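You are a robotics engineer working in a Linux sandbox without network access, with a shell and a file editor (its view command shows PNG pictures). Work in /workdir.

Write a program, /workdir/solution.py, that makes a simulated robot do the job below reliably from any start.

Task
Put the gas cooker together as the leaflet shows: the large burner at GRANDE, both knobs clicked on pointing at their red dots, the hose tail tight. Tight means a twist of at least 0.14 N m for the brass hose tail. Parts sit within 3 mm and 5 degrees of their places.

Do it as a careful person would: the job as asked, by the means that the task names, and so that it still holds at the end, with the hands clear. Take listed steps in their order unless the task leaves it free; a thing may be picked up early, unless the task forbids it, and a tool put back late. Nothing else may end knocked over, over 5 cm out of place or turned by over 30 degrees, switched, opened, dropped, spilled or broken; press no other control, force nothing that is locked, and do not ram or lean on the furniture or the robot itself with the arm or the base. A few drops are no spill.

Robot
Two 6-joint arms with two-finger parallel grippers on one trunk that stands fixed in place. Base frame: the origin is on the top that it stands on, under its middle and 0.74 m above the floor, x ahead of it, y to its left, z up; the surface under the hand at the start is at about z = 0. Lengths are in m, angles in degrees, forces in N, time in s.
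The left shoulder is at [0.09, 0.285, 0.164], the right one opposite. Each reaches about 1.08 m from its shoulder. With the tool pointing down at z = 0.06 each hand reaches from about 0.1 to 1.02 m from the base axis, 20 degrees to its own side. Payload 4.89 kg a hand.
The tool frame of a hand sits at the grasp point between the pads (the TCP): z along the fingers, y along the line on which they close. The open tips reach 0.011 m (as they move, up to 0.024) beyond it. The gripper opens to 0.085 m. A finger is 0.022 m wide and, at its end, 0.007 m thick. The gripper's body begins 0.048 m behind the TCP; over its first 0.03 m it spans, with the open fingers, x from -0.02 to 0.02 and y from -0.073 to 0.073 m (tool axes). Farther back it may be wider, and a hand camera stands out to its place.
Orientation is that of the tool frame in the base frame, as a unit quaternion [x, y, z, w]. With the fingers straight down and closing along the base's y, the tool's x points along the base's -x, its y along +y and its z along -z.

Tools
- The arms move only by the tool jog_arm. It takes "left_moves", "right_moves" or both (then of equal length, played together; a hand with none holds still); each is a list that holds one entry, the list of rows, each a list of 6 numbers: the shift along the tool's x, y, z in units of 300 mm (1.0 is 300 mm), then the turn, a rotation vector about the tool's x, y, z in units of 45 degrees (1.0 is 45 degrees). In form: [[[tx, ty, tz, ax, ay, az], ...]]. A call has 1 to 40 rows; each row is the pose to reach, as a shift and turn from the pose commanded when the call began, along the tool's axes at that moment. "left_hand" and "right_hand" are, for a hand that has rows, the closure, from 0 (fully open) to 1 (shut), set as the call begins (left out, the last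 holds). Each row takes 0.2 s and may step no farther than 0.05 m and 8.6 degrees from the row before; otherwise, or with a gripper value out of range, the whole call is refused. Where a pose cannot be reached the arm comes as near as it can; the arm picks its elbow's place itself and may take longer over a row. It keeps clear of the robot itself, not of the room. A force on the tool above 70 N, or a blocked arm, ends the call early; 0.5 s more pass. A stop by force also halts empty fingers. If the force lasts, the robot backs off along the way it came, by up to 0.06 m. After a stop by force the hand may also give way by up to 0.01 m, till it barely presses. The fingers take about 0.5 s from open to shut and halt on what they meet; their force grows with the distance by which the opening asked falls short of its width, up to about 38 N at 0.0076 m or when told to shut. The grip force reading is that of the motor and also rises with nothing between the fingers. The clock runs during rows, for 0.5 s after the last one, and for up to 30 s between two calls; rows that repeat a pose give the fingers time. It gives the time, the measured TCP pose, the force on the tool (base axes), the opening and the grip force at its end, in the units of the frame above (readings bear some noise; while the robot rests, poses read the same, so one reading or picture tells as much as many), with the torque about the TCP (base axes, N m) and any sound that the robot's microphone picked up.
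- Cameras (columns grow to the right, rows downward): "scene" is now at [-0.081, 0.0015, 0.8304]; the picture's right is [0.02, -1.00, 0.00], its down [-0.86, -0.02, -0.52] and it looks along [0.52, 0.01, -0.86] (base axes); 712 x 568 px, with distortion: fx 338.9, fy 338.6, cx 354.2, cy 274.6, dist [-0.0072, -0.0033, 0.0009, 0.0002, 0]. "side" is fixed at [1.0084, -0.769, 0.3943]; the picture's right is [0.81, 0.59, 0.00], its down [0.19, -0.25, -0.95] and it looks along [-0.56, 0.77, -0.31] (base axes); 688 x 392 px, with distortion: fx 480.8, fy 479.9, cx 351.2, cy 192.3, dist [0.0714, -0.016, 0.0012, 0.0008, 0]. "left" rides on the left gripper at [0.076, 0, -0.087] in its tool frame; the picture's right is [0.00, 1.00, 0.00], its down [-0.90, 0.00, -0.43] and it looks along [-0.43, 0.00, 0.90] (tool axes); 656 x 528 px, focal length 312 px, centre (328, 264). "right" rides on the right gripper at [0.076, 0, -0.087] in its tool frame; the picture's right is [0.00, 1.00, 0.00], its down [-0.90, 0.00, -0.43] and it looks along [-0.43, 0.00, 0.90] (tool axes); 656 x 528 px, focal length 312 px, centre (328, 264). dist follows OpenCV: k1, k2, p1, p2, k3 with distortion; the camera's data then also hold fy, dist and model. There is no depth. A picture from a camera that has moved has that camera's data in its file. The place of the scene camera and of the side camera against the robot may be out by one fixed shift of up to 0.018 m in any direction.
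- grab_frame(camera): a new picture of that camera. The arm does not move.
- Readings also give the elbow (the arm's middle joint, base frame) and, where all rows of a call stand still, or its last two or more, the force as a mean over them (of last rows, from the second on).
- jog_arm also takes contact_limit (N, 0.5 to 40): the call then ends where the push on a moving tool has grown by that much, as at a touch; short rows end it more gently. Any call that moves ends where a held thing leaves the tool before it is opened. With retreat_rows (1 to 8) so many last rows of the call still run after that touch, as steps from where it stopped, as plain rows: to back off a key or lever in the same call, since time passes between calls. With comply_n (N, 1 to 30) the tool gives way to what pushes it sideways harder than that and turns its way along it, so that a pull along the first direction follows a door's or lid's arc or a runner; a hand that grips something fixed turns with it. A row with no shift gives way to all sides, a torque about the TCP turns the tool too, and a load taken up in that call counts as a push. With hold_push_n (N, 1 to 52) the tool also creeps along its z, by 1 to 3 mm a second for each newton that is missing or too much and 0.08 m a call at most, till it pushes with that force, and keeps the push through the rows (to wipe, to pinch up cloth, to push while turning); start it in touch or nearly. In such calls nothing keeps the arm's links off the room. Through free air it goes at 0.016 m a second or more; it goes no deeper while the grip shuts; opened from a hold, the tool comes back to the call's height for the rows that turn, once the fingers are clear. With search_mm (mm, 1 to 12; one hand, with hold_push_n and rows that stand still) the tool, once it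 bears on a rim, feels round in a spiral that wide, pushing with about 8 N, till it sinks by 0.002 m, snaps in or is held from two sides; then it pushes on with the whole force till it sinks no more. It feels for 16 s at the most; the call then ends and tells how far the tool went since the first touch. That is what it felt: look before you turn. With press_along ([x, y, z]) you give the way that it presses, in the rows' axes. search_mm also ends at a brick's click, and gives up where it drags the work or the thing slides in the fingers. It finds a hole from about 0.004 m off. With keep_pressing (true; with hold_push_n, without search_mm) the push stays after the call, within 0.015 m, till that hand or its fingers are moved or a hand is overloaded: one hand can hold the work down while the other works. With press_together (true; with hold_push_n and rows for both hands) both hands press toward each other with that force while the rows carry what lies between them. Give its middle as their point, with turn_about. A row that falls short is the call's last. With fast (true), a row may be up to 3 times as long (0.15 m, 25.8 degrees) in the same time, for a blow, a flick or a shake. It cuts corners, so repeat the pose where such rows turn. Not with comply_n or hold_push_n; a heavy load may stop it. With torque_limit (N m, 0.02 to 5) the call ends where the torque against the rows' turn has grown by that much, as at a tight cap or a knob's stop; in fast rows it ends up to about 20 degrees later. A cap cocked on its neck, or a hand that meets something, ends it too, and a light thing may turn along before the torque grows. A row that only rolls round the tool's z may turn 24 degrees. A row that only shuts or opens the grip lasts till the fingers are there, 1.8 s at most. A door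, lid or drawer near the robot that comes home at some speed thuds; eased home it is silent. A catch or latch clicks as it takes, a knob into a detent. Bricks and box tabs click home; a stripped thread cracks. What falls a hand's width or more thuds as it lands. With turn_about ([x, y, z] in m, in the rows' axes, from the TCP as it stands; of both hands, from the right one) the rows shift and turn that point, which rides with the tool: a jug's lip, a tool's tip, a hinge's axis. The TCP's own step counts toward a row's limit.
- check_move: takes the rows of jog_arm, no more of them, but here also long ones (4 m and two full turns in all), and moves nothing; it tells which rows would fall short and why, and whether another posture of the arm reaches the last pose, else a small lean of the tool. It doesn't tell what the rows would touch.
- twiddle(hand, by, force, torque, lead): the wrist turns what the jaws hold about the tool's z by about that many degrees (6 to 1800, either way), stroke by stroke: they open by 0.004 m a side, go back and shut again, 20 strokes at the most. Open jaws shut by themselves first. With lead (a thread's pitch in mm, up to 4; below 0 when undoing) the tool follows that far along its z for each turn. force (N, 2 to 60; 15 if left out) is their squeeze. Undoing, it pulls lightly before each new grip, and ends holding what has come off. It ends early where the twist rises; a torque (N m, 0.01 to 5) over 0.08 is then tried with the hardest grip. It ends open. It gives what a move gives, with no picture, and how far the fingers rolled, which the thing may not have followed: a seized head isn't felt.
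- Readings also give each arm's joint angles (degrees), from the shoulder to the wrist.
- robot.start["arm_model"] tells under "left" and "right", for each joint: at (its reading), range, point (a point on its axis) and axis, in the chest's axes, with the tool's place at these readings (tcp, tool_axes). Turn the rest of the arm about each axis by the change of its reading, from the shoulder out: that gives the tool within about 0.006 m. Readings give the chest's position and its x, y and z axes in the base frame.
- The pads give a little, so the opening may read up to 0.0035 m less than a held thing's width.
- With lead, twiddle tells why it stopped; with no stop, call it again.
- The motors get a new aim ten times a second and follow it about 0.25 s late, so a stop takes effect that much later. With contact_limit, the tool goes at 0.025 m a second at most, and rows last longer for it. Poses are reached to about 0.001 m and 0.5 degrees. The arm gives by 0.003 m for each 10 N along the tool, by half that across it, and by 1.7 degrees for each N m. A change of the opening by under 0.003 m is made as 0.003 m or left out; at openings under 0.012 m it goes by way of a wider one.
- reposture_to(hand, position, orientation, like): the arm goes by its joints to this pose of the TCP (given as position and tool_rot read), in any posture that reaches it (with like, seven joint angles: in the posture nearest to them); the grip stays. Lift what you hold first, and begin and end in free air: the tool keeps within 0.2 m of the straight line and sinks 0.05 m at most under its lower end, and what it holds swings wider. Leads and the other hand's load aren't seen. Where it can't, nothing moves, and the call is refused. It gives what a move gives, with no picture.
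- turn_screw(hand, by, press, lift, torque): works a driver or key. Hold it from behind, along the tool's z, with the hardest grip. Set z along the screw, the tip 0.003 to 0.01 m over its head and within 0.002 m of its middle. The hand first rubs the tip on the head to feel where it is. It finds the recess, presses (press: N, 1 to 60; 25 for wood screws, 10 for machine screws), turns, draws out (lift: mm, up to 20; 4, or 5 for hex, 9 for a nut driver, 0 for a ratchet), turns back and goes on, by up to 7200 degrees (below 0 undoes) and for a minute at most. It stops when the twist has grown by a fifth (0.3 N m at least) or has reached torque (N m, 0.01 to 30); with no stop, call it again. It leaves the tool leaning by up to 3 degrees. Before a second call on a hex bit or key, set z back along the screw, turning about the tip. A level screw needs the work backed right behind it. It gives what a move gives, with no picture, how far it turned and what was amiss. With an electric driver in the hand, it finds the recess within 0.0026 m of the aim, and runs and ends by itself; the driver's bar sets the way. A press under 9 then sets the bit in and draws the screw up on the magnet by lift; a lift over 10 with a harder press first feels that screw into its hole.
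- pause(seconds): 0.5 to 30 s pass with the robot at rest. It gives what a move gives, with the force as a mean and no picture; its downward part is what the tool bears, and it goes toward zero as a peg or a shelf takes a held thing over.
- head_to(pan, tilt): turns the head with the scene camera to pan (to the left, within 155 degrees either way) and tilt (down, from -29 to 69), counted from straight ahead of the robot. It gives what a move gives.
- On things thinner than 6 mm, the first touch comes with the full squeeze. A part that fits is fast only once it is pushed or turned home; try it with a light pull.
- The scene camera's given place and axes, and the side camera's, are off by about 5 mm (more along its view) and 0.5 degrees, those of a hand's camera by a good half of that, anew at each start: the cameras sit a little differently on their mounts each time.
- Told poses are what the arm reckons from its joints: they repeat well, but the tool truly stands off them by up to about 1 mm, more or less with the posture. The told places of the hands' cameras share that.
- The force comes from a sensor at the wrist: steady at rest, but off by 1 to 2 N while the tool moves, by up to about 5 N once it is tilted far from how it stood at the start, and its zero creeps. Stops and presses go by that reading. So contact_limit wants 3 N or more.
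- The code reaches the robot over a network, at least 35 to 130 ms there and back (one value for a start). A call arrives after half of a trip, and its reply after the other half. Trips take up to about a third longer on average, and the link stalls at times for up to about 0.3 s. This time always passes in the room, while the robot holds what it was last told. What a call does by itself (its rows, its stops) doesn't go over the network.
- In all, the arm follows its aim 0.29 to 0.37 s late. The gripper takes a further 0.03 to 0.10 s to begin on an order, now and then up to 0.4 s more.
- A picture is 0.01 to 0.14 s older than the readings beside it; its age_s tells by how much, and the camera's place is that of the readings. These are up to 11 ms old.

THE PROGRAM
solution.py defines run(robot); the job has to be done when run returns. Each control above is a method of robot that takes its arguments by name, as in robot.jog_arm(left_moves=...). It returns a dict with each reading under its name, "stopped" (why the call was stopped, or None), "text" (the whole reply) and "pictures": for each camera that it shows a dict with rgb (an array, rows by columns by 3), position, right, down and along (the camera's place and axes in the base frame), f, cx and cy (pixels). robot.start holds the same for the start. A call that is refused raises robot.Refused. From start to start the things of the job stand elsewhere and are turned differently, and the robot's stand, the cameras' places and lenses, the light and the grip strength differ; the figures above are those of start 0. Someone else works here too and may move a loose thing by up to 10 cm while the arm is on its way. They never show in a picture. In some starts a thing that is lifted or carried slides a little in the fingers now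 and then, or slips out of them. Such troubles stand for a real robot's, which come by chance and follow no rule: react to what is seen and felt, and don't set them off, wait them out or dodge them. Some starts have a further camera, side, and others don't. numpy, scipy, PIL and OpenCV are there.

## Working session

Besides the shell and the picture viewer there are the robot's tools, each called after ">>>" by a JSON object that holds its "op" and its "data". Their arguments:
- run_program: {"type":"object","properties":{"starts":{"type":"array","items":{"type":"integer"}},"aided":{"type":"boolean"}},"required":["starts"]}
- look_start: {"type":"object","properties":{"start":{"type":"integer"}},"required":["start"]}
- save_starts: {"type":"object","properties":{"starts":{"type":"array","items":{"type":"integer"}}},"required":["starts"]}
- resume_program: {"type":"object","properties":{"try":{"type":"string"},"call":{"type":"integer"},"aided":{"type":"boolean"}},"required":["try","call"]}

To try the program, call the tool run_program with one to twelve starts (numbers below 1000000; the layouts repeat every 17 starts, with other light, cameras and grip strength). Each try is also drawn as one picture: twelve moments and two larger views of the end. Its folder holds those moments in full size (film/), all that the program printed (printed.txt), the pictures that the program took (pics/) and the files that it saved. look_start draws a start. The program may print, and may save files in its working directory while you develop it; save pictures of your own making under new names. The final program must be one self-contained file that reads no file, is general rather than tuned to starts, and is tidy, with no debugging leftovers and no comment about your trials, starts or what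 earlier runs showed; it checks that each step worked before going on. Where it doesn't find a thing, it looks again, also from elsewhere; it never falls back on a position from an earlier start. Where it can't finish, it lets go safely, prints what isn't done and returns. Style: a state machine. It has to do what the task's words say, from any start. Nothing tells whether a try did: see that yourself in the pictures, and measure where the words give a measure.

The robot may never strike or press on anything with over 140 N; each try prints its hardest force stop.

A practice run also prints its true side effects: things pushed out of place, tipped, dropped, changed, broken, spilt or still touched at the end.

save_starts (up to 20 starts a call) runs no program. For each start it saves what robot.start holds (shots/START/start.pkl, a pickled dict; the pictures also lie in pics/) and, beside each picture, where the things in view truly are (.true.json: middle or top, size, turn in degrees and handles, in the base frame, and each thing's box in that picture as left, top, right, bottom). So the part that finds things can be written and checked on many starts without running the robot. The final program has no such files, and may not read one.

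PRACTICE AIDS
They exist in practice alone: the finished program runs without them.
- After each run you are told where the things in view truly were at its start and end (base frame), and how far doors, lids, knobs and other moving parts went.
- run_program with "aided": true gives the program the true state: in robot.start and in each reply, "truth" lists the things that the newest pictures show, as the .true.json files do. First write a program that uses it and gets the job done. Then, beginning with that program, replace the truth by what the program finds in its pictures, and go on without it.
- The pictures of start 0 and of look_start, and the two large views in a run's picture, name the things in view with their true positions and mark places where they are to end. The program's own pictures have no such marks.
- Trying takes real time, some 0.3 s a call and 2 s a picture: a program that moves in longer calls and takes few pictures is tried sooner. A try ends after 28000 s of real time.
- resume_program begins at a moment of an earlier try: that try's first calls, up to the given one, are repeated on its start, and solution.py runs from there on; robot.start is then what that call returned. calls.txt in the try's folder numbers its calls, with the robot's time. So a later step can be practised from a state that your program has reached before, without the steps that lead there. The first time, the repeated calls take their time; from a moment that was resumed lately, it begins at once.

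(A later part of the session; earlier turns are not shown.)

```bash
cd /workdir && cat src/5_parts.py src/6_scene.py
```

```text
# ---------------------------------------------------------------- the parts and how they are taken

LEANS = (0, 8, -8, 15, -15, 22, -22, 30, -30)
ALL_ROUND = range(0, 360, 15)
BETWEEN_ARMS = [yaw for yaw in ALL_ROUND if yaw % 90 in (0, 15, 75)]  # of a pan support


@dataclass(eq=False)
class Grip:
    pose: np.ndarray  # of the tool, in the part's frame
    width: float
    opening: float
    cost: float
    typical: bool = False  # one of the few that stand for all in rough planning
    turning: bool = False  # only for laying the part down better


def grips(width, heights, azimuths=ALL_ROUND, offsets=((0, 0),), leans=LEANS):
    """Ways to take a part, the plainest first: the finger tips at a height, leaning about the closing line."""
    ways = []
    for height, azimuth, offset, lean, gap in itertools.product(heights, azimuths, offsets, leans, (16, 9)):
        pose = turn(z=azimuth) @ shift(*offset, height) @ DOWN @ turn(y=lean) @ shift(z=-tip_reach(width))
        cost = (lean / 10) ** 2 + 1.5 * abs(height - heights[0]) + 2 * (gap < 16)
        typical = (height, gap, azimuth % 45) == (heights[0], 16, 0) and abs(lean) in (0, 15)
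        ways.append(Grip(pose, width, width + gap, cost, typical))
    return sorted(ways, key=lambda way: way.cost)


def pinches(width, height, azimuths=ALL_ROUND, offsets=((0, 0),)):
    """Where a part can be pinched from whichever side: the width there, and a pose whose y is the closing line."""
    return [(width, turn(z=azimuth) @ shift(*offset, height) @ DOWN) for azimuth in azimuths for offset in offsets]


@dataclass(eq=False)
class Part(Thing):
    name: str = ""
    side: int = CHICO
    seat: np.ndarray = None  # its place, in the cooker's frame
    entry: float = 0.0  # how far above its place it can first touch
    grips: list = None
    pinches: list = None
    base: "Part" = None  # the part that it is set into, if that is not the cooker
    stage: np.ndarray = None  # a spot on the cooker where it is to be set down for the time being
    fitted: bool = False
    tumbled: bool = False  # it may lie in any attitude
    doubted: bool = False  # a passing look has missed it once, as happens in glare
    clue: np.ndarray = None  # where to look first, once it is lost
    attempts: int = 0
    failed_grips: list = field(default_factory=list)
    views: list = field(default_factory=list)  # the close pictures that show it as it lies now

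    @property
    def target(self):
        return self.seat if self.stage is None else self.stage

    def lose(self, clue, tumbled=False):
        self.pose, self.clue, self.views = None, clue, []
        self.fitted, self.tumbled = False, self.tumbled or tumbled


def leaflet_steps():
    """The parts in the order of the leaflet, a list for each of its steps."""
    dishes, heads, rings, caps, supports, knobs = [], [], [], [], [], []
    for side, size in ((GRANDE, "large"), (CHICO, "small")):
        r = BURNER_RADIUS[side]

        def part(name, shape, place, height, *details):
            return Part(shape, None, name.format(size), side, shift(*place[side], height), *details)

        def both_sides(radius):
            return (0, radius), (0, -radius)

        dishes.append(part("the {} burner's drip dish", DISH, SOCKET, 66, 8,
                           grips(4.3, (5.5, 7, 8.5), offsets=both_sides(49.9)),
                           pinches(4.3, 9, offsets=both_sides(49.9)) + pinches(32, 3, offsets=both_sides(35.8))))
        heads.append(part("the {} burner head", HEAD[side], SOCKET, 67, 7,
                          grips(2 * r, (11, 14)), pinches(2 * r, 17.5)))
        rings.append(part("the {} flame ring", RING[side], SOCKET, 84, 6,
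                          grips(2 * r, (7, 9)), pinches(2 * r, 10), heads[-1]))
        caps.append(part("the {} burner cap", CAP[side], SOCKET, 93, 6,
                         grips(2 * r + 2, (4.5, 6, 7.5, 9)), pinches(2 * r + 2, 9), rings[-1]))
        supports.append(part("the {} burner's pan support", SUPPORT, SOCKET, 66, 41,
                             grips(5, (44, 46.5), range(45, 360, 90), ((41, 0), (-41, 0))),
                             pinches(6.5, 3.5, BETWEEN_ARMS, both_sides(56.7))))
        knobs.append(part("the {} burner's knob", KNOB, SPINDLE, 68, 11.5,
                          grips(12, (12.3,), (90, -90), leans=(0, 8, -8)),
                          pinches(32, 3.5) + pinches(12, 16, (90, -90))))
    tail = Part(TAIL, None, "the hose tail", CHICO, shift(*INLET, 68), 10,
                grips(22.8, (3.5, 6), leans=(0,)), pinches(22.8, 7))
    return [dishes, heads[::-1], rings, caps[::-1], supports, knobs, [tail]]


def attitudes(shape, fineness=1):
    """The upright attitudes to try for a shape whose turn is unknown."""
    spacing = 360 if not shape.period else np.degrees(6 / shape.size) / fineness
    return [turn(z=yaw) for yaw in np.arange(0, shape.period or 1, spacing)]



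def tumbles(shape, tilts, coarseness=1):
    """Attitudes of a shape between two tilts, each with its middle over the origin and its lowest point at z = 0."""
    spacing, poses = coarseness * np.clip(np.degrees(11 / shape.size), 10, 15), []
    for tilt in np.arange(*tilts, spacing):
        for x, y, _ in dots(tilt, 0, int(360 * np.sin(np.radians(tilt)) / spacing) + 1):
            for attitude in attitudes(shape, 0.5 / coarseness):
                pose = turn(x, y) @ attitude @ shift(*-shape.middle)
                poses.append(shift(z=-carried(pose, shape.hull)[:, 2].min()) @ pose)
    return poses



# ---------------------------------------------------------------- what stands where

FLAT = (10, 10, 0.01, 0.01, 0.01, 3)  # the slack of a thing that stands on the table
CLOSE = (4, 2.5, 1.5)  # the spans for fitting a thing whose pose is nearly known
STAGES = ((0, 70), (0, -25), (140, -75), (-140, -75))  # free spots on the cooker's plate
PAD_MARGIN, BODY_MARGIN, ARM_MARGIN = 4.0, 10.0, 25.0
TABLE_END, TABLE_HALF_WIDTH = 700.0, 630.0
NUDGES = np.r_[dots(0, 0, 1), dots(4, 0, 6)]
LIKELY, CERTAIN = 0.2, 0.45  # degrees of belief, from three pictures


def crowding(gaps, margin):
    """A cost for the least of some gaps: 0 from the margin on, 16 at a touch."""
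    return 16 * max(0.0, 1 - np.min(gaps) / margin) ** 2


@dataclass(order=True)
class Find:
    """A pose that a tumbled part may have, with the pictures that speak for it."""
    belief: float = 0.0
    thing: Thing = field(default=None, compare=False)
    views: list = field(default=None, compare=False)


class Scene:
    """The things on the table, as far as they have been found."""

    def __init__(self):
        self.cooker, self.leaflet = Thing(COOKER), Thing(LEAFLET)
        self.trays = {side: Thing(TRAY) for side in (-1, 1)}
        self.parts = [part for parts in leaflet_steps() for part in parts]
        self.mistaken = []

    def known(self):
        things = [ROOM, self.cooker, self.leaflet, *self.trays.values(), *self.parts]
        return [thing for thing in things if thing.pose is not None]

    def besides(self, one):
        return [thing for thing in self.known() if thing is not one]

    def missing(self):
        return [part for part in self.parts if part.pose is None]

    def middle(self):
        """The y of the table's middle."""
        trays = [tray for tray in self.trays.values() if tray.pose is not None]
        return np.mean([thing.pose[1, 3] for thing in (trays if len(trays) == 2 else [self.cooker])])

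    def gaps(self, points, without=None, reach=15.0):
        """How far each point is from the nearest thing, where that is less than reach."""
        gaps = points[:, 2].copy()
        for thing in self.known():
            near = norm(points - thing.pose[:3, 3], axis=1) < thing.shape.size + reach
            if thing is not without and near.any():
                gaps[near] = np.minimum(gaps[near], thing.distance(points[near]))
        return gaps

    def places(self, middle, radius, spacing):
        """Where a loose part could stand near a point: on the table, in a tray or on the cooker."""
        places = grid((middle[0] - radius, middle[0] + radius), (middle[1] - radius, middle[1] + radius), [3], spacing)
        places = places[norm(places[:, :2] - middle[:2], axis=1) <= radius]
        bounds = np.maximum((TABLE_END, TABLE_HALF_WIDTH - 25), np.abs(middle[:2] - (0, self.middle())))
        places = places[(np.abs(places[:, :2] - (0, self.middle())) < bounds).all(1)]
        on_plate = (np.abs(carried(inv(self.cooker.pose), places)[:, :2]) < (180, 110)).all(1)
        places[on_plate, 2] = PLATE_TOP + 1
        return places

    def perches(self, shape, places, rises):
        """The places raised by each of some heights; by a great one only where a shape could lie on another part."""
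        places = np.vstack([places + (0, 0, rise) for rise in rises])
        borne = np.repeat(np.less(rises, 20), len(places) // len(rises))
        for part in self.parts:
            if part.pose is not None:
                near = norm(places[:, :2] - part.middle[:2], axis=1) < 0.8 * (shape.size + part.shape.size)
                borne |= near & (places[:, 2] < carried(part.pose, part.shape.hull)[:, 2].max() + 8)
        return places[borne]

    def seat_of(self, part):
        return self.cooker.pose @ part.target

    def misfit(self, part):
        """How far a part is off its place: sideways, in height, in tilt and in turn."""
        off = inv(self.cooker.pose @ part.target) @ part.pose
        twist = wrapped(yaw_of(off), part.shape.period) if part.shape.period else 0.0
        return np.array([norm(off[:2, 3]), off[2, 3], tilt_of(off), twist])

    def free_stage(self, part):
        """The nearest spot on the cooker's plate with room for a part."""
        def awkwardness(stage):
            spot = self.cooker.pose @ stage
            rooms = [apart(spot, other.pose) - other.shape.size for other in self.parts
                     if other is not part and other.pose is not None]
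            return max(0, 70 - min(rooms)) + abs(spot[1, 3]) / 30 + abs(spot[0, 3] - 480) / 30

        return min((shift(*spot, PLATE_TOP) for spot in STAGES), key=awkwardness)

    def free_spots(self, part):
        """Level spots with room for a part to be laid down and to topple, the nearest and roomiest first."""
        radius, middle = part.shape.size + 15, self.middle()
        trays = [tray for tray in self.trays.values() if tray.pose is not None]
        spots = self.places(np.array([460.0, middle]), TABLE_HALF_WIDTH, 20)
        margins = np.c_[spots[:, 0] - 110, TABLE_END - spots[:, 0], TABLE_HALF_WIDTH - np.abs(spots[:, 1] - middle)]
        spots = spots[margins.min(1) > radius + 35]
        around = spots[:, None] + np.r_[dots(70, 25, 12), dots(120, 35, 16)]
        cramped = (self.gaps(around.reshape(-1, 3), part) < 15).reshape(len(spots), -1).mean(1)
        in_tray = sum(tray.distance(spots) < 0 for tray in trays)
        costs = norm(spots - part.middle, axis=1) + 600 * cramped + 400 * in_tray
        room, free = grid((-radius, radius), (-radius, radius), [8], 6), []
        for spot in spots[costs.argsort()]:
            if len(free) < 8 and all(norm(spot - other) > 80 for other in free):
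                gaps = self.gaps(spot + room[norm(room, axis=1) < radius], part)
                free += [spot + (0, 0, 8 - gaps.min())] if 4 < gaps.min() and np.ptp(gaps) < 2 else []
        return free

    def in_the_way(self, slide):
        """The things that the leaflet would meet if it slid so far along y."""
        rim = carried(self.leaflet.pose, np.vstack([frame((-193, 0), (-210, 210), z, 8)[:, :3] for z in (2, 9)]))
        swept = np.vstack([rim + (0, y, 0) for y in np.linspace(0, slide, int(abs(slide) / 10) + 2)])
        margins = {thing: min(thing.distance(rim).min() - 1, 22 if isinstance(thing, Part) else 4)
                   for thing in self.besides(self.leaflet)}
        return [thing for thing, margin in margins.items() if thing.distance(swept).min() < margin]

    # -- finding things in pictures

    def find_cooker(self, view):
        if view.camera.white is None:
            plate = view.pixels(carried(inv(view.pose), grid((400, 600), (-200, 200), [PLATE_TOP], 8)))
            colours = sampled(view.image, plate[None])[0]
            view.camera.white = np.median(colours[colours[:, 2] >= np.percentile(colours[:, 2], 65)], axis=0)
        found = scan(COOKER, [view], grid((320, 700), (-320, 320), [0], 8), attitudes(COOKER, 0.4), 8)
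        guesses = [Thing(COOKER, pose @ turn(z=flip)) for pose in found for flip in (0, 180)]
        score, best = best_fit(guesses, [view], FLAT, self.fitted(), (10, 6, 3))
        if score > 0.3:
            self.move_cooker(best.pose)
        return score > 0.3

    def fitted(self):
        return [part for part in self.parts if part.fitted]

    def move_cooker(self, pose):
        for part in self.fitted():
            part.pose = pose @ inv(self.cooker.pose) @ part.pose
        self.cooker.pose = pose

    def follow_cooker(self, views):
        """Brings the cooker's pose up to date from close pictures. Tells whether it is still about there."""
        cooker, others = Thing(COOKER, self.cooker.pose), self.besides(self.cooker)
        if sum(len(view.edges_seen(cooker, others)) for view in views) < 1.5 * FEWEST_EDGES:
            return True
        refine(cooker, views, (1.5, 1.5, 0.01, 0.01, 0.01, 0.2), others, CLOSE)
        there = edge_fits(cooker, views, others).mean() > 0.26
        if there:
            self.move_cooker(cooker.pose)
        return there

    def sits(self, part, views, limits=(2.2, 2.2, 3.5, 3.5)):
        """Measures a part at its place. Tells whether it is there, within the limits of each misfit."""
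        others = self.besides(part)
        seat = self.seat_of(part)
        guesses = [Thing(part.shape, pose) for pose in (part.pose, seat @ turn(z=yaw_of(inv(seat) @ part.pose)))]
        score, best = best_fit(guesses, views, (1.5, 1.5, 1.5, 3, 3, 3 if part.shape.period else 0.01), others, CLOSE)
        if score > 0.25:
            part.pose = best.pose
        leeway = (2, 0, 0, 0) if part.shape in (KNOB, TAIL) else 0
        return score > 0.25 and (np.abs(self.misfit(part)) < np.add(limits, leeway)).all()

    def find_fixture(self, thing, view, places, turns, least_score):
        """Finds the leaflet or a tray; one that the picture doesn't show well is left as it was."""
        guesses = [Thing(thing.shape, pose) for pose in scan(thing.shape, [view], places, turns, 6)]
        score, best = best_fit(guesses, [view], (10, 10, 3, 0.3, 0.3, 3), [self.cooker], (8, 5, 3, 1.5))
        if score > least_score:
            thing.pose = shift(*best.pose[:2, 3]) @ turn(z=yaw_of(best.pose))
        return score > least_score

    def find_leaflet(self, view):
        turns = [turn(z=yaw) for yaw in range(-36, 37, 3)]
        return self.find_fixture(self.leaflet, view, grid((160, 420), (-220, 220), [0], 6), turns, 0.6)

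    def find_tray(self, side, view):
        places = grid((330, 640), sorted((120 * side, 600 * side)), [0], 6)
        self.find_fixture(self.trays[side], view, places, attitudes(TRAY, 0.6), 0.4)

    def is_taken(self, thing, by_other_than=None, heaped=False):
        """Whether a sighting is really something else that is known to be there. Unlike parts may lie in a heap."""
        others = [(part.shape, part.middle) for part in self.besides(by_other_than)
                  if isinstance(part, Part) and (part.shape.resembles(thing.shape) or not heaped)]
        others += [(shape, place) for shape, place in self.mistaken if shape is thing.shape]
        buried = self.cooker.distance(thing.middle[None])[0] < -1
        return buried or any(norm(thing.middle - place) < 0.6 * min(shape.size, thing.shape.size, 30) + 8
                             for shape, place in others)

    def sightings(self, shape, view, places, turns, spacing, count):
        """Likely poses of a shape in one picture, with their scores."""
        others = [thing for thing in self.known() if thing.shape is not shape]
        slack = (3, 3, 2, 3, 3, 8 if shape.period else 0.01)
        return [best_fit([Thing(shape, shift(*nudge) @ pose) for nudge in NUDGES], [view], slack, others, (3, 1.5))
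                for pose in scan(shape, [view], places, turns, spacing, count)]

    def taker_of(self, thing):
        """The missing part that a sighting could be, if any; an empty socket looks much like one."""
        points = carried(shift(z=3) @ thing.pose, thing.shape.hull)
        in_socket = ((self.cooker.distance(points) < -1.5) & (points[:, 2] > PLATE_TOP)).any()
        takers = [part for part in self.missing() if part.shape is thing.shape]
        return takers[0] if takers and not (in_socket or self.is_taken(thing)) else None

    def find_missing(self, view, middle, radius, least_score):
        """Notes the missing parts that a picture shows clearly. Gives the doubtful sightings, the best first."""
        places, doubts = self.places(middle, radius, 3), []
        sightings = [sighting for shape in {part.shape for part in self.missing()}
                     for sighting in self.sightings(shape, view, places, attitudes(shape), 3, 4)]
        for score, thing in sorted(sightings, key=lambda sighting: -sighting[0]):
            part = self.taker_of(thing)
            if part and score > least_score:
                part.pose = thing.pose
            elif part and score > 0.6 * least_score:
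                doubts.append(thing)
        return doubts

    def sort_pairs(self):
        """Gives each burner the dish, support and knob that were laid out with its head."""
        large = [thing.pose for thing in self.known() if thing.shape in (HEAD[GRANDE], RING[GRANDE])]
        for shape in {DISH, SUPPORT, KNOB} - {part.shape for part in self.missing()}:
            pair = sorted((part for part in self.parts if part.shape is shape), key=lambda part: part.side)
            poses = sorted((part.pose for part in pair), key=lambda pose: sum(apart(pose, other) for other in large))
            for part, pose in zip(pair, poses):
                part.pose = pose

    def sight(self, part, view):
        """Finds a part in a close picture: where it was, else round about. Tells whether it is there."""
        part.views.append(view)
        if part.tumbled:
            part.pose = self.likeliest(part, [part], part.views[-5:]).pose
            return self.belief(part, [view], part) > LIKELY / 4
        x, y, z = part.pose[:3, 3]
        near = grid((x - 9, x + 9), (y - 9, y + 9), [z], 1), [shift(-x, -y, -z) @ part.pose], 1, 1
        wide = self.places(np.array([x, y]), 140, 2), attitudes(part.shape, 1.5), 2, 3
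        for search in (near, wide):
            for score, thing in sorted(self.sightings(part.shape, view, *search), key=lambda sighting: -sighting[0]):
                if score > 0.4 and (search is near or not self.is_taken(thing, part)):
                    part.pose = thing.pose
                    return True
        return False

    def belief(self, thing, views, without):
        """The evidence for a pose, made less where the thing would reach into others."""
        sunk = min(self.gaps(carried(thing.pose, thing.shape.hull), without).min() + 2, 0)
        return evidence(thing, views, self.besides(without)) / (1 + (sunk / 4) ** 2)

    def likeliest(self, part, guesses, views):
        """Fits guesses at a part's pose closely, and each of them upside down. Gives the best one."""
        others = self.besides(part)
        x, y, z = part.shape.hull.T
        flip = shift(z=2 * np.average(z, weights=(x * x + y * y) ** 2)) @ turn(y=180)
        fits = [polish(Thing(part.shape, guess.pose @ way), views, others)[1]
                for guess in guesses for way in (np.eye(4), flip)]
        return max(fits, key=lambda fit: self.belief(fit, views, part), default=None)

    def find_tumbled(self, part, views, middle, radius):
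        """The best find of a missing part near a point, in any attitude and maybe on top of others."""
        def untaken(things):
            return [thing for thing in things if not self.is_taken(thing, heaped=True)]

        def scanned(*search):
            return [Thing(shape, pose) for pose in scan(shape, views, *search)]

        shape = part.shape
        places = self.perches(shape, self.places(middle, radius, np.clip(shape.size / 8, 4, 7)), range(0, 49, 16))
        guesses = untaken(scanned(places, tumbles(shape, (0, 181), 2 if shape.period else 1), 5, 7))[:5]
        if guesses:
            near = [self.places(guess.middle, 8 + shape.size / 6, np.clip(shape.size / 12, 2, 5)) for guess in guesses]
            places = self.perches(shape, np.vstack(near), range(0, 49, 8))
            for tilt in range(0, 180, 30):
                guesses += scanned(places, tumbles(shape, (tilt, tilt + 31)), 4, 3)
        for guess in guesses:
            refine(guess, views, (5, 5, 5, 10, 10, 15 if shape.period else 0.01), self.known(), (8, 5, 3, 1.5))
        guesses = sorted(untaken(guesses), key=lambda guess: -self.belief(guess, views, part))
        best = self.likeliest(part, guesses[:3], views)
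        return Find(self.belief(best, views, part), best, views) if best and untaken([best]) else Find()

    def measure(self, part):
        """Fits a part, tilt and all, to its close pictures. Tells whether they agree."""
        score, best = polish(part, part.views[-5:], self.besides(part))
        part.pose = best.pose
        return score > (0.2 if part.tumbled else 0.35)

    def review(self, view, but):
        """Forgets where loose parts lay that the picture should show and doesn't; each of them only once."""
        for part in self.parts:
            if part is but or part.fitted or part.doubted or part.pose is None or apart(part.pose, but.pose) > 170:
                continue
            others = self.besides(part)
            if len(view.edges_seen(part, others)) > 0.3 * part.shape.sharp:
                score, _ = best_fit([Thing(part.shape, part.pose)], [view], (3, 3, 2, 3, 3, 5), others, (6, 3, 1.5))
                if score < 0.15:
                    part.doubted = True
                    part.lose(part.middle)
```

```bash
cd /workdir && cat src/4_arms.py src/7_motion.py
```

```text
# ---------------------------------------------------------------- the arms

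DOWN = np.diag([-1.0, 1.0, -1.0, 1.0])  # the fingers straight down, closing along y
SHOULDER = np.array([60.0, -420.0, 164.0])  # of the right arm; the left is its mirror image
UPPER_ARM, FOREARM, WRIST_SIDE, WRIST_AHEAD, WRIST_TO_TOOL = 425.0, 392.0, 134.0, 100.0, 242.0
FULL_OPENING = 85.0


def balls(start, end, radius, count):
    return np.c_[np.linspace(start, end, count), np.full(count, radius)]


def clearance(first, second):
    """The least gap between two sets of balls."""
    return (cdist(first[:, :3], second[:, :3]) - first[:, 3:] - second[:, 3]).min()


def housing_balls():
    """The drum at the foot of the upper arm, which swings forward when the arm turns outward."""
    return np.array([(62 * np.cos(angle), side, 62 * np.sin(angle), 6)
                     for angle in np.radians(range(0, 360, 15)) for side in (142, 172, 202)])


LINK_BALLS = [
    housing_balls(),
    np.r_[balls((0, 138, 90), (0, 138, UPPER_ARM), 58, 8), balls((0, 0, UPPER_ARM), (0, 140, UPPER_ARM), 68, 3)],
    balls((0, 7, 60), (0, 7, FOREARM), 48, 8),
    np.r_[balls((0, 50, 0), (0, WRIST_SIDE, 0), 52, 3), balls((-20, WRIST_SIDE, 0), (100, WRIST_SIDE, 0), 52, 3)],
    np.r_[balls((0, 0, -270), (0, 0, -125), 46, 5), balls((50, 0, -108), (82, 0, -100), 28, 2)],
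]
ELBOW_BALL, WRIST_BALL, TOOL_BALL = np.cumsum([len(link) for link in LINK_BALLS])[1:4]  # where each stretch begins


@functools.cache
def gripper_skin(opening):
    """Points on the pads, and points on the rest of the gripper."""
    boxes = gripper_boxes(opening)
    return np.vstack([box.skin(5.5) for box in boxes[:2]]), np.vstack([box.skin(16) for box in boxes[2:]])


@functools.cache
def pad_sweep(width, opening):
    """Points that the pads pass on closing from an opening to a width, from a little behind their tips on."""
    one_side = grid((-11, 11), (width / 2, opening / 2), tip_reach(width) - np.array([2.5, 7, 12]), 2)
    return np.r_[one_side, one_side * (1, -1, 1)]


class Trouble(Exception):
    """A step did not go as planned."""


class NoWay(Trouble):
    """A move could not be made, for want of a free way."""


class Dropped(Trouble):
    """The held part left the fingers."""


class Hand:
    """One arm with its gripper and camera.

    A posture is (pan, lift, elbow, pitch, swing, roll), as the right arm would take it.
    """

    def __init__(self, link, name):
        self.link, self.name = link, name
        self.side = 1 if name == "left" else -1
        self.mirror = np.diag([1.0, -self.side, 1.0, 1.0])
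        self.shoulder = carried(self.mirror, SHOULDER)
        self.column = balls(self.shoulder * (1, 1, 0), self.shoulder, 75, 5)
        self.camera = Camera()
        self.rest = shift(330, 250 * self.side, 600) @ DOWN
        self.barred = []  # postures at which the arm has fallen short

    @property
    def tool(self):
        pose = shift(*np.multiply(self.link.reading[self.name + "_position"], 1000))
        pose[:3, :3] = Rotation.from_quat(self.link.reading[self.name + "_tool_rot"]).as_matrix()
        return pose

    @property
    def opening(self):
        return float(np.clip(1000 * self.link.reading[self.name + "_width"], 0, FULL_OPENING))

    def posture(self, tool, spare=5.0):
        """The posture for a pose of the tool, or None where there is none with so many degrees to spare."""
        tool = self.mirror @ tool @ self.mirror
        x, y, z = tool[:3, 3] - WRIST_TO_TOOL * tool[:3, 2] - SHOULDER
        if np.hypot(x, y) < WRIST_SIDE + 10:
            return None
        pan = np.degrees(np.arctan2(y, x) - np.arcsin(WRIST_SIDE / np.hypot(x, y)))
        pitch, swing, roll = Rotation.from_matrix((turn(z=-pan) @ tool @ DOWN)[:3, :3]).as_euler("YXZ", degrees=True)
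        ahead = np.sqrt(x * x + y * y - WRIST_SIDE ** 2) - WRIST_AHEAD * np.cos(np.radians(pitch))
        up = z + WRIST_AHEAD * np.sin(np.radians(pitch))
        reach = np.hypot(ahead, up)
        within_reach = 150 + 3 * spare < reach < min(812 - 2 * spare, 816.9)
        if not within_reach or abs(roll) > 176 - spare or abs(swing) > 75 - spare:
            return None
        elbow = np.arccos((reach ** 2 - UPPER_ARM ** 2 - FOREARM ** 2) / (2 * UPPER_ARM * FOREARM))
        lift = np.arctan2(ahead, up) - np.arctan2(FOREARM * np.sin(elbow), UPPER_ARM + FOREARM * np.cos(elbow))
        lift, elbow = np.degrees([lift, elbow])
        if not (-90 + spare < lift < 107 - spare and -61 + spare < lift + elbow - pitch < 268 - spare):
            return None
        return np.array([pan, lift, elbow, pitch, swing, roll])

    def frames(self, posture):
        """The poses of the housing, upper arm, forearm, wrist and tool, before they are mirrored."""
        pan, lift, elbow, pitch, swing, roll = posture
        housing = shift(*SHOULDER) @ turn(z=pan)
        upper = housing @ turn(y=lift)
        fore = upper @ shift(z=UPPER_ARM) @ turn(y=elbow)
        wrist = fore @ shift(z=FOREARM) @ turn(y=pitch - lift - elbow)
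        tool = wrist @ shift(WRIST_AHEAD, WRIST_SIDE) @ turn(x=swing) @ turn(z=roll) @ DOWN @ shift(z=WRIST_TO_TOOL)
        return housing, upper, fore, wrist, tool

    def tool_at(self, posture):
        return self.mirror @ self.frames(posture)[-1] @ self.mirror

    def body(self, posture):
        """Balls (place and radius) that cover the arm and the camera."""
        return np.vstack([np.c_[carried(self.mirror @ pose, link[:, :3]), link[:, 3]]
                          for pose, link in zip(self.frames(posture), LINK_BALLS)])

    def look(self):
        picture = self.link.robot.grab_frame(camera=self.name)["pictures"][self.name]
        return View(picture, self.camera, self.tool, self.opening)

    def jog(self, rows, opening=None, **options):
        """Plays rows (shift and turn from the present pose). Tells whether a touch ended them."""
        options[self.name + "_moves"] = [(np.array(rows) / [300, 300, 300, 45, 45, 45]).tolist()]
        if opening is not None:
            options[self.name + "_hand"] = float(np.clip(1 - opening / FULL_OPENING, 0, 1))
        reply = self.link.call("jog_arm", **options)
        stopped = reply["stopped"] or ""
        if "left the tool" in stopped:
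            raise Dropped(stopped)
        feeling = options.keys() & {"contact_limit", "hold_push_n", "torque_limit"}
        if "out of reach" in reply["text"]:
            raise NoWay("the arm fell short of a pose")
        if stopped and not feeling:
            raise Trouble(stopped)
        if not feeling and np.any(rows) and norm(reply[self.name + "_force"]) > 15:
            raise Trouble("the hand bears on something")
        return bool(stopped)

    def follow(self, path, opening=None, stride=45.0, **options):
        """Goes through a close series of poses in as few rows as will do. Tells whether a touch ended it."""
        done = 0
        while done < len(path):
            start, rows = self.tool, [np.zeros(6)]
            ahead = [step_between(start, pose) for pose in path[done:]]
            for row, following in zip(ahead, ahead[1:] + [None]):
                done += 1
                if following is None or (norm((following - rows[-1]).reshape(2, 3), axis=1) > (stride, 8.2)).any():
                    rows.append(row)
                    if len(rows) > 36 or norm(row[3:]) > 150:
                        break
            settling = [] if options else rows[-1:]
            if self.jog(rows[1:] + settling, opening, **options):
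                return True
        return False

    def straight(self, goal, opening=None, stride=45.0, **options):
        return self.follow(line(self.tool, goal, min(stride, 8)) or [goal], opening, stride, **options)

    def feel(self, goal, force):
        """Goes gently straight to a pose. Tells whether a touch has twice held it up."""
        return all(self.straight(goal, stride=4.5, contact_limit=force) and apart(self.tool, goal) > 1.5
                   for _ in range(2))

    def settle(self, goal, opening=None, stride=45.0, tolerance=1.2):
        """Goes straight to a pose unless it is there already, and once more if it falls short."""
        for _ in range(2):
            if norm(step_between(self.tool, goal)) > tolerance or abs((opening or self.opening) - self.opening) > 3:
                self.straight(goal, opening, stride)

    def grip(self, opening):
        self.jog(np.zeros((3, 6)), opening)

    def press(self, force, rows=5, **options):
        """Pushes straight down with a force."""
        self.jog(np.zeros((rows, 6)), hold_push_n=force, press_along=(-self.tool[2, :3]).tolist(), **options)


class Link:
    """The robot, with its newest readings and the sounds that it has heard."""

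    def __init__(self, robot):
        self.robot, self.reading, self.sounds = robot, robot.start, []

    def call(self, control, **arguments):
        try:
            self.reading = getattr(self.robot, control)(**arguments)
        except self.robot.Refused as refusal:
            raise Trouble(f"the robot refused: {refusal}") from refusal
        self.sounds += [line for line in self.reading["text"].split("\n") if line.startswith("heard")]
        return self.reading


# ---------------------------------------------------------------- moving among the things

CAMERA_IN_TOOL = np.array([76.0, 0.0, -87.0])
APPROACH_HEIGHT = 45.0
CRUISE_HEIGHTS = (110, 140, 170, 210, 260, 320, 400, 500)
BULGES = [np.zeros(6)] + [size * joint for size in (12, -12, 25, -25) for joint in np.eye(6)[:5]]
LEAFLET_OPENING = 34.0
GRIP_LIMIT = 50.0  # the highest cost at which a grip is still tried
JOINT_WEIGHTS = np.array([1.0, 1.0, 1.0, 2.0, 2.0, 1.0])


def above(tool, height):
    """A pose of the tool drawn upward by a height, along its pads."""
    up = np.array([0, 0, 1]) - tool[2, 1] * tool[:3, 1]
    return shift(*(height * up / max(norm(up), 0.1))) @ tool


def toppling(part, tilt):
    """The cost of letting a part go at a tilt; it is at its highest where the part won't fall upright."""
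    return min(12 * (max(tilt, 0) / (35 if part.shape is TAIL else 70)) ** 3, 22)


class Pilot:
    """Plans and makes the moves of one hand at a time, while the other one rests."""

    def __init__(self, link, scene):
        self.scene = scene
        self.hands = {name: Hand(link, name) for name in ("right", "left")}
        self.hand = self.hands["right"]
        self.load = None  # the part in the fingers
        self.hold = None  # its pose in the tool's frame

    def other(self, hand):
        return self.hands["left" if hand.name == "right" else "right"]

    def use(self, hand):
        """Sends the other hand to rest and goes on with this one."""
        self.hand = self.other(hand)
        if apart(self.hand.tool, self.hand.rest) > 20:
            self.travel(self.hand.rest, FULL_OPENING)
        self.hand = hand

    def risk(self, tool, opening, without=None, spare=5.0):
        """The cost of a pose of the tool for coming near to things; endless where it can't be reached."""
        posture = self.hand.posture(tool, spare)
        if posture is None:
            return np.inf
        pads, rest = (carried(tool, skin) for skin in gripper_skin(round(opening)))
        arm, gaps = self.hand.body(posture), self.scene.gaps(np.r_[pads, rest], without)
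        return (crowding(gaps[:len(pads)], PAD_MARGIN) + crowding(gaps[len(pads):], BODY_MARGIN)
                + crowding(self.scene.gaps(arm[:, :3], without, reach=80) - arm[:, 3], BODY_MARGIN)
                + self.own_risk(arm, np.r_[pads[::4], rest])
                + sum(100 for barred in self.hand.barred if norm(posture - barred) < 12))

    def own_risk(self, arm, gripper):
        """The cost of an arm's coming near to the other one, and of its gripper's coming near to itself."""
        other, gripper = self.other(self.hand), np.pad(gripper, ((0, 0), (0, 1)))
        shoulder = np.r_[self.hand.column, arm[:ELBOW_BALL]]
        return (crowding(clearance(arm, idle_body(other, tuple(other.tool.ravel()))), ARM_MARGIN)
                + crowding(clearance(np.r_[gripper, arm[TOOL_BALL:]], shoulder) - 27, 10)
                + crowding(clearance(gripper, arm[ELBOW_BALL:WRIST_BALL]) - 12, 8))

    def effort(self, tool):
        """How far the joints are from a pose of the tool, in degrees."""
        here, there = self.hand.posture(self.hand.tool, spare=-5), self.hand.posture(tool)
        return np.inf if there is None else norm((there - here) * JOINT_WEIGHTS)

    def raised(self, pose, height):
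        """The pose lifted to a height, and drawn in toward the shoulder as far as the arm's reach requires."""
        if height <= pose[2, 3]:
            return pose
        inward = (self.hand.shoulder - pose[:3, 3])[:2]
        poses = (shift(*(share * inward), height - pose[2, 3]) @ pose for share in np.arange(0, 0.3, 0.02))
        return next((high for high in poses if self.hand.posture(high, spare=0) is not None), pose)

    def route(self, start, goal, height, bulge):
        """The poses of the three legs of a way: straight up to a height, across by the joints, straight down."""
        top, over = self.raised(start, height), self.raised(goal, height)
        first, last = self.hand.posture(top, spare=-5), self.hand.posture(over, spare=0)
        if first is None or last is None:
            raise NoWay("a pose is out of reach")
        share = np.linspace(0, 1, int((norm(last - first) + 3 * norm(bulge)) / 0.6) + 2)[1:, None]
        across = first + share * (last - first) + np.sin(np.pi * share) * bulge
        return line(start, top), [self.hand.tool_at(posture) for posture in across], line(over, goal)

    def passing_risk(self, tool, opening):
        """The cost of passing through a pose of the tool, with what it holds."""
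        risk = self.risk(tool, opening, self.load, spare=-5)
        if self.load:
            load = carried(tool @ self.hold, self.load.shape.hull)
            risk += crowding(self.scene.gaps(load, self.load), BODY_MARGIN + 4)
        return risk + crowding(self.scene.gaps(carried(tool, np.array([[0, 0, 20.0]])), self.load), 15) / 2

    def find_way(self, start, goal, opening):
        """The legs of a free way from pose to pose, as low and as little bowed as will do; None if there is none."""
        at_ends = max(min(self.passing_risk(start, opening), 1000), min(self.passing_risk(goal, opening), 30))

        def risk(way, bound):
            up, across, down = self.route(start, goal, *way)
            worst = 0
            for pose in across[::-3] + up[3::3] + down[:-3:3]:
                if worst < bound:
                    worst = max(worst, self.passing_risk(pose, opening) - at_ends / 2)
            return worst

        heights = [0] + [height for height in CRUISE_HEIGHTS if height > min(start[2, 3], goal[2, 3])]
        ways = [(height / 200 + norm(bulge) / 8, (height, bulge)) for height in heights for bulge in BULGES]
        _, way = cheapest(ways, risk, at_ends / 2 + 16)
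        return way and self.route(start, goal, *way)

    def travel(self, goal, opening=None):
        """Goes to a pose by a free way, if need be by way of the pose of rest."""
        hand, widest = self.hand, max(self.hand.opening, opening or 0)
        for stops in ([goal], [hand.rest, goal]) * 2:
            ways = [self.find_way(start, end, widest) for start, end in itertools.pairwise([hand.tool, *stops])]
            if all(ways) and all(self.take_way(*way, opening) for way in ways):
                hand.settle(goal, tolerance=2.5)
                return
        raise NoWay("there is no free way to a pose")

    def take_way(self, up, across, down, opening):
        """Follows the legs of a way. Where the arm falls short, it comes back and tells so."""
        hand, path = self.hand, [self.hand.tool, *up, *across, *down]
        try:
            hand.follow(up)
            hand.follow(across, opening)
            hand.follow(down, stride=20)
        except NoWay:
            reached = np.argmin([norm(step_between(hand.tool, pose)) for pose in path])
            hand.barred.append(hand.posture(path[reached], spare=-5))
            hand.follow(path[:max(reached, 1)][::-1], stride=20)
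            return False
        return True

    def look_at(self, point, distance, slant=0.0, yaws=range(0, 360, 30)):
        """Takes a picture of a point, as nearly from a distance and at a slant to the vertical as the things allow."""
        def risk(tool, _):
            hidden = self.scene.gaps(np.linspace(carried(tool, CAMERA_IN_TOOL), point, 30)[:22]).min() < 5
            return 10 * hidden + 2.5 * self.risk(shift(z=-12) @ tool, FULL_OPENING, self.load)

        options = []
        for yaw, tilt, farther in itertools.product(yaws, (-14, -2, 11, 24, 37), (0, 50, 120)):
            attitude = turn(z=yaw) @ DOWN @ turn(y=tilt)
            sight = carried(turn(y=-11), np.array([0, 0, distance + farther]))
            tool = shift(*(point - carried(attitude, CAMERA_IN_TOOL + sight))) @ attitude
            options.append((((11 - tilt - slant) / 12) ** 2 + farther / 8 + self.effort(tool) / 100, tool))
        _, tool = cheapest(options, risk, 40)
        if tool is None:
            raise NoWay("there is no pose to look from")
        self.travel(tool, None if self.load else FULL_OPENING)
        return self.hand.look()

    def choose_setting(self, part, hold, opening):
        """The cost and the pose of the tool for setting a part, held so, into its place."""
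        seat = self.scene.seat_of(part)
        goals = [seat @ turn(z=yaw) @ inv(hold) for yaw in range(0, 360, part.shape.period or 30)]

        def risk(goal, _):
            over = shift(z=part.entry + APPROACH_HEIGHT) @ goal
            cramped = self.hand.posture(goal, spare=100 if part.shape is TAIL else 15) is None
            return self.risk(goal, opening, part) + self.risk(over, opening, part) + 3 * cramped

        return cheapest([(self.effort(goal) / 150, goal) for goal in goals], risk)

    def taking_risk(self, part, grip, haste, bound):
        """The cost of coming down on a part with a grip and closing on it."""
        tool = part.pose @ grip.pose
        failures = sum(norm(step_between(failed, tool)) < 25 for failed in part.failed_grips)
        cost = self.effort(tool) * haste + 12 * failures
        for share, opening, without in ((0, grip.opening, None), (0, grip.width, part),
                                        (1 / 3, grip.opening, None), (1, grip.opening, None)):
            if cost < bound:
                cost += self.risk(above(tool, share * APPROACH_HEIGHT), opening, without) * (0.5 if share else 1)
        return cost + (self.catching_risk(part, grip) if cost < bound else 0)

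    def catching_risk(self, part, grip):
        """The cost of whatever else, such as a tray's rim, stands where the pads pass as they close."""
        sweep = carried(part.pose @ grip.pose, pad_sweep(grip.width, grip.opening))
        return 25 * (self.scene.gaps(sweep, part).min() < 0)

    def choose_grip(self, part, haste):
        """The grip, if any, that keeps best clear of things both where the part lies and where it goes."""
        def risk(grip, bound):
            cost = self.taking_risk(part, grip, haste, bound)
            return cost + (self.choose_setting(part, inv(grip.pose), grip.width + 9)[0] if cost < bound else 0)

        _, grip = cheapest([(grip.cost, grip) for grip in part.grips], risk, GRIP_LIMIT)
        return grip or self.choose_turning_grip(part, haste)

    def choose_turning_grip(self, part, haste):
        """A grip for a part that can't be taken as it is set: one with which it can be laid down better."""
        spots, releases, options = self.scene.free_spots(part), {}, []
        for (width, pinch), lean, aside, depth, gap in itertools.product(
                part.pinches, range(-180, 180, 15), (0, 5, -5, 9, -9), (7, 3), (16, 9)):
            pose = pinch @ turn(y=lean) @ shift(aside, 0, depth - tip_reach(width))
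            slant = tilt_of(part.pose @ pose @ DOWN)
            if slant < 78:
                cost = (slant / 30) ** 2 + abs(aside) / 3 + (depth < 7) + 2 * (gap < 16)
                options.append((cost + toppling(part, abs(lean) - 75),
                                (Grip(pose, width, width + gap, 0, turning=True), (lean, width, aside, depth))))

        def risk(option, bound):
            grip, kind = option
            cost = self.taking_risk(part, grip, haste, bound)
            if cost >= bound:
                return cost
            if kind not in releases:
                release_cost, goal = self.choose_release(part, inv(grip.pose), grip.width + 10, spots)
                releases[kind] = np.inf if goal is None else release_cost - toppling(part, abs(kind[0]) - 75)
            return cost + releases[kind]

        _, option = cheapest(options, risk, GRIP_LIMIT + 10)
        return option and option[0]

    def choose_release(self, part, hold, opening, spots):
        """The cost and the pose of the tool for letting a part go on a free spot, as nearly upright as can be."""
        options = []
        for lean, yaw in itertools.product(range(-90, 91, 10), range(0, 360, 30)):
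            attitude = turn(z=yaw) @ DOWN @ turn(y=lean)
            x, y, _ = carried(attitude @ hold, part.shape.middle)
            lowest = carried(attitude @ hold, part.shape.hull)[:, 2].min()
            cost = toppling(part, tilt_of(attitude @ hold)) + (lean / 60) ** 2
            options += [(cost + fall / 4 + rank / 4, shift(*(spot - (x, y, lowest - fall))) @ attitude)
                        for (rank, spot), fall in itertools.product(enumerate(spots), (0, 6, 14))]
        return cheapest(options, lambda tool, _: self.effort(tool) / 100 + self.risk(tool, opening, part, spare=12), 40)

    def choose_leaflet_grip(self, slide):
        """The hand, and the pose of its tool, for taking the leaflet by its upper edge and sliding it along y."""
        def risk(option, _):
            self.hand, tool = option
            poses = [shift(y=y) @ tool @ shift(z=z) for y in (0, slide) for z in (0, -APPROACH_HEIGHT)]
            return sum(self.risk(pose, LEAFLET_OPENING, leaflet) for pose in poses)

        leaflet, working = self.scene.leaflet, self.hand
        options = []
        for hand, along, slant, half_turn in itertools.product(
                self.hands.values(), range(0, 191, 10), (0, 15, -15, 30), (0, 180)):
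            edge = leaflet.pose @ BOARD @ shift(BOARD_LENGTH - 12, along * hand.side, 1.5)
            tool = edge @ turn(z=slant * hand.side) @ turn(y=-90) @ turn(z=90 + half_turn) @ shift(z=-12)
            options.append((along / 100 + abs(slant) / 10, (hand, tool)))
        _, option = cheapest(options, risk, 30)
        self.hand = working
        if option is None:
            raise Trouble("there is no way to take the leaflet")
        return option


class Reach:
    """How an arm's upper links could stand when it holds a part at some pose."""

    def __init__(self, hand, part, pose):
        self.costs, bodies = [], []
        for grip in part.grips:
            posture = hand.posture(pose @ grip.pose) if grip.typical else None
            if posture is not None and hand.posture(shift(z=90) @ pose @ grip.pose) is not None:
                self.costs.append(grip.cost)
                bodies.append(hand.body(posture)[:ELBOW_BALL])
        self.balls = np.reshape(bodies, (-1, ELBOW_BALL, 4))

    def hindrance(self, leaflet):
        """A cost for how much the leaflet would be in the arm's way."""
        gaps = leaflet.distance(self.balls[..., :3]) - self.balls[..., 3]
        return min((cost + crowding(gap, BODY_MARGIN) for cost, gap in zip(self.costs, gaps)), default=1000)


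class Errand:
    """The fetching of one part: which hand can do it with the leaflet at a given pose."""

    def __init__(self, pilot, part):
        seat = pilot.scene.cooker.pose @ part.seat
        self.reaches = {hand: (Reach(hand, part, levelled(part.pose)), Reach(hand, part, seat))
                        for hand in pilot.hands.values()}
        self.middle = (part.pose[1, 3] + seat[1, 3]) / 2

    def best_way(self, leaflet):
        """The cost, the hand that takes the part, and whether it must pass it to the other one."""
        costs = {hand: [reach.hindrance(leaflet) for reach in reaches] for hand, reaches in self.reaches.items()}
        ways = []
        for taker, setter in itertools.product(costs, repeat=2):
            crossing, passes_on = max(0, -taker.side * self.middle / 45), taker is not setter
            ways.append((costs[taker][0] + costs[setter][1] + crossing + 8 * passes_on, taker, passes_on))
        return min(ways, key=lambda way: way[0])


@functools.lru_cache(maxsize=4)
def idle_body(hand, entries):
    """Balls that cover an arm with its gripper, from the entries of its tool's pose."""
    tool = np.reshape(entries, (4, 4))
    return np.r_[hand.body(hand.posture(tool, spare=-5)), [[*tool[:3, 3], 60]]]


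def cheapest(options, further_cost, limit=np.inf):
    """The (cost, option) with the least cost under a limit, once further_cost(option, bound) is added to each."""
    best = limit, None
    for cost, option in sorted(options, key=lambda entry: entry[0]):
        if cost >= best[0] - 0.3:
            break
        total = cost + further_cost(option, best[0] - cost)
        if total < best[0]:
            best = total, option
    return best
```

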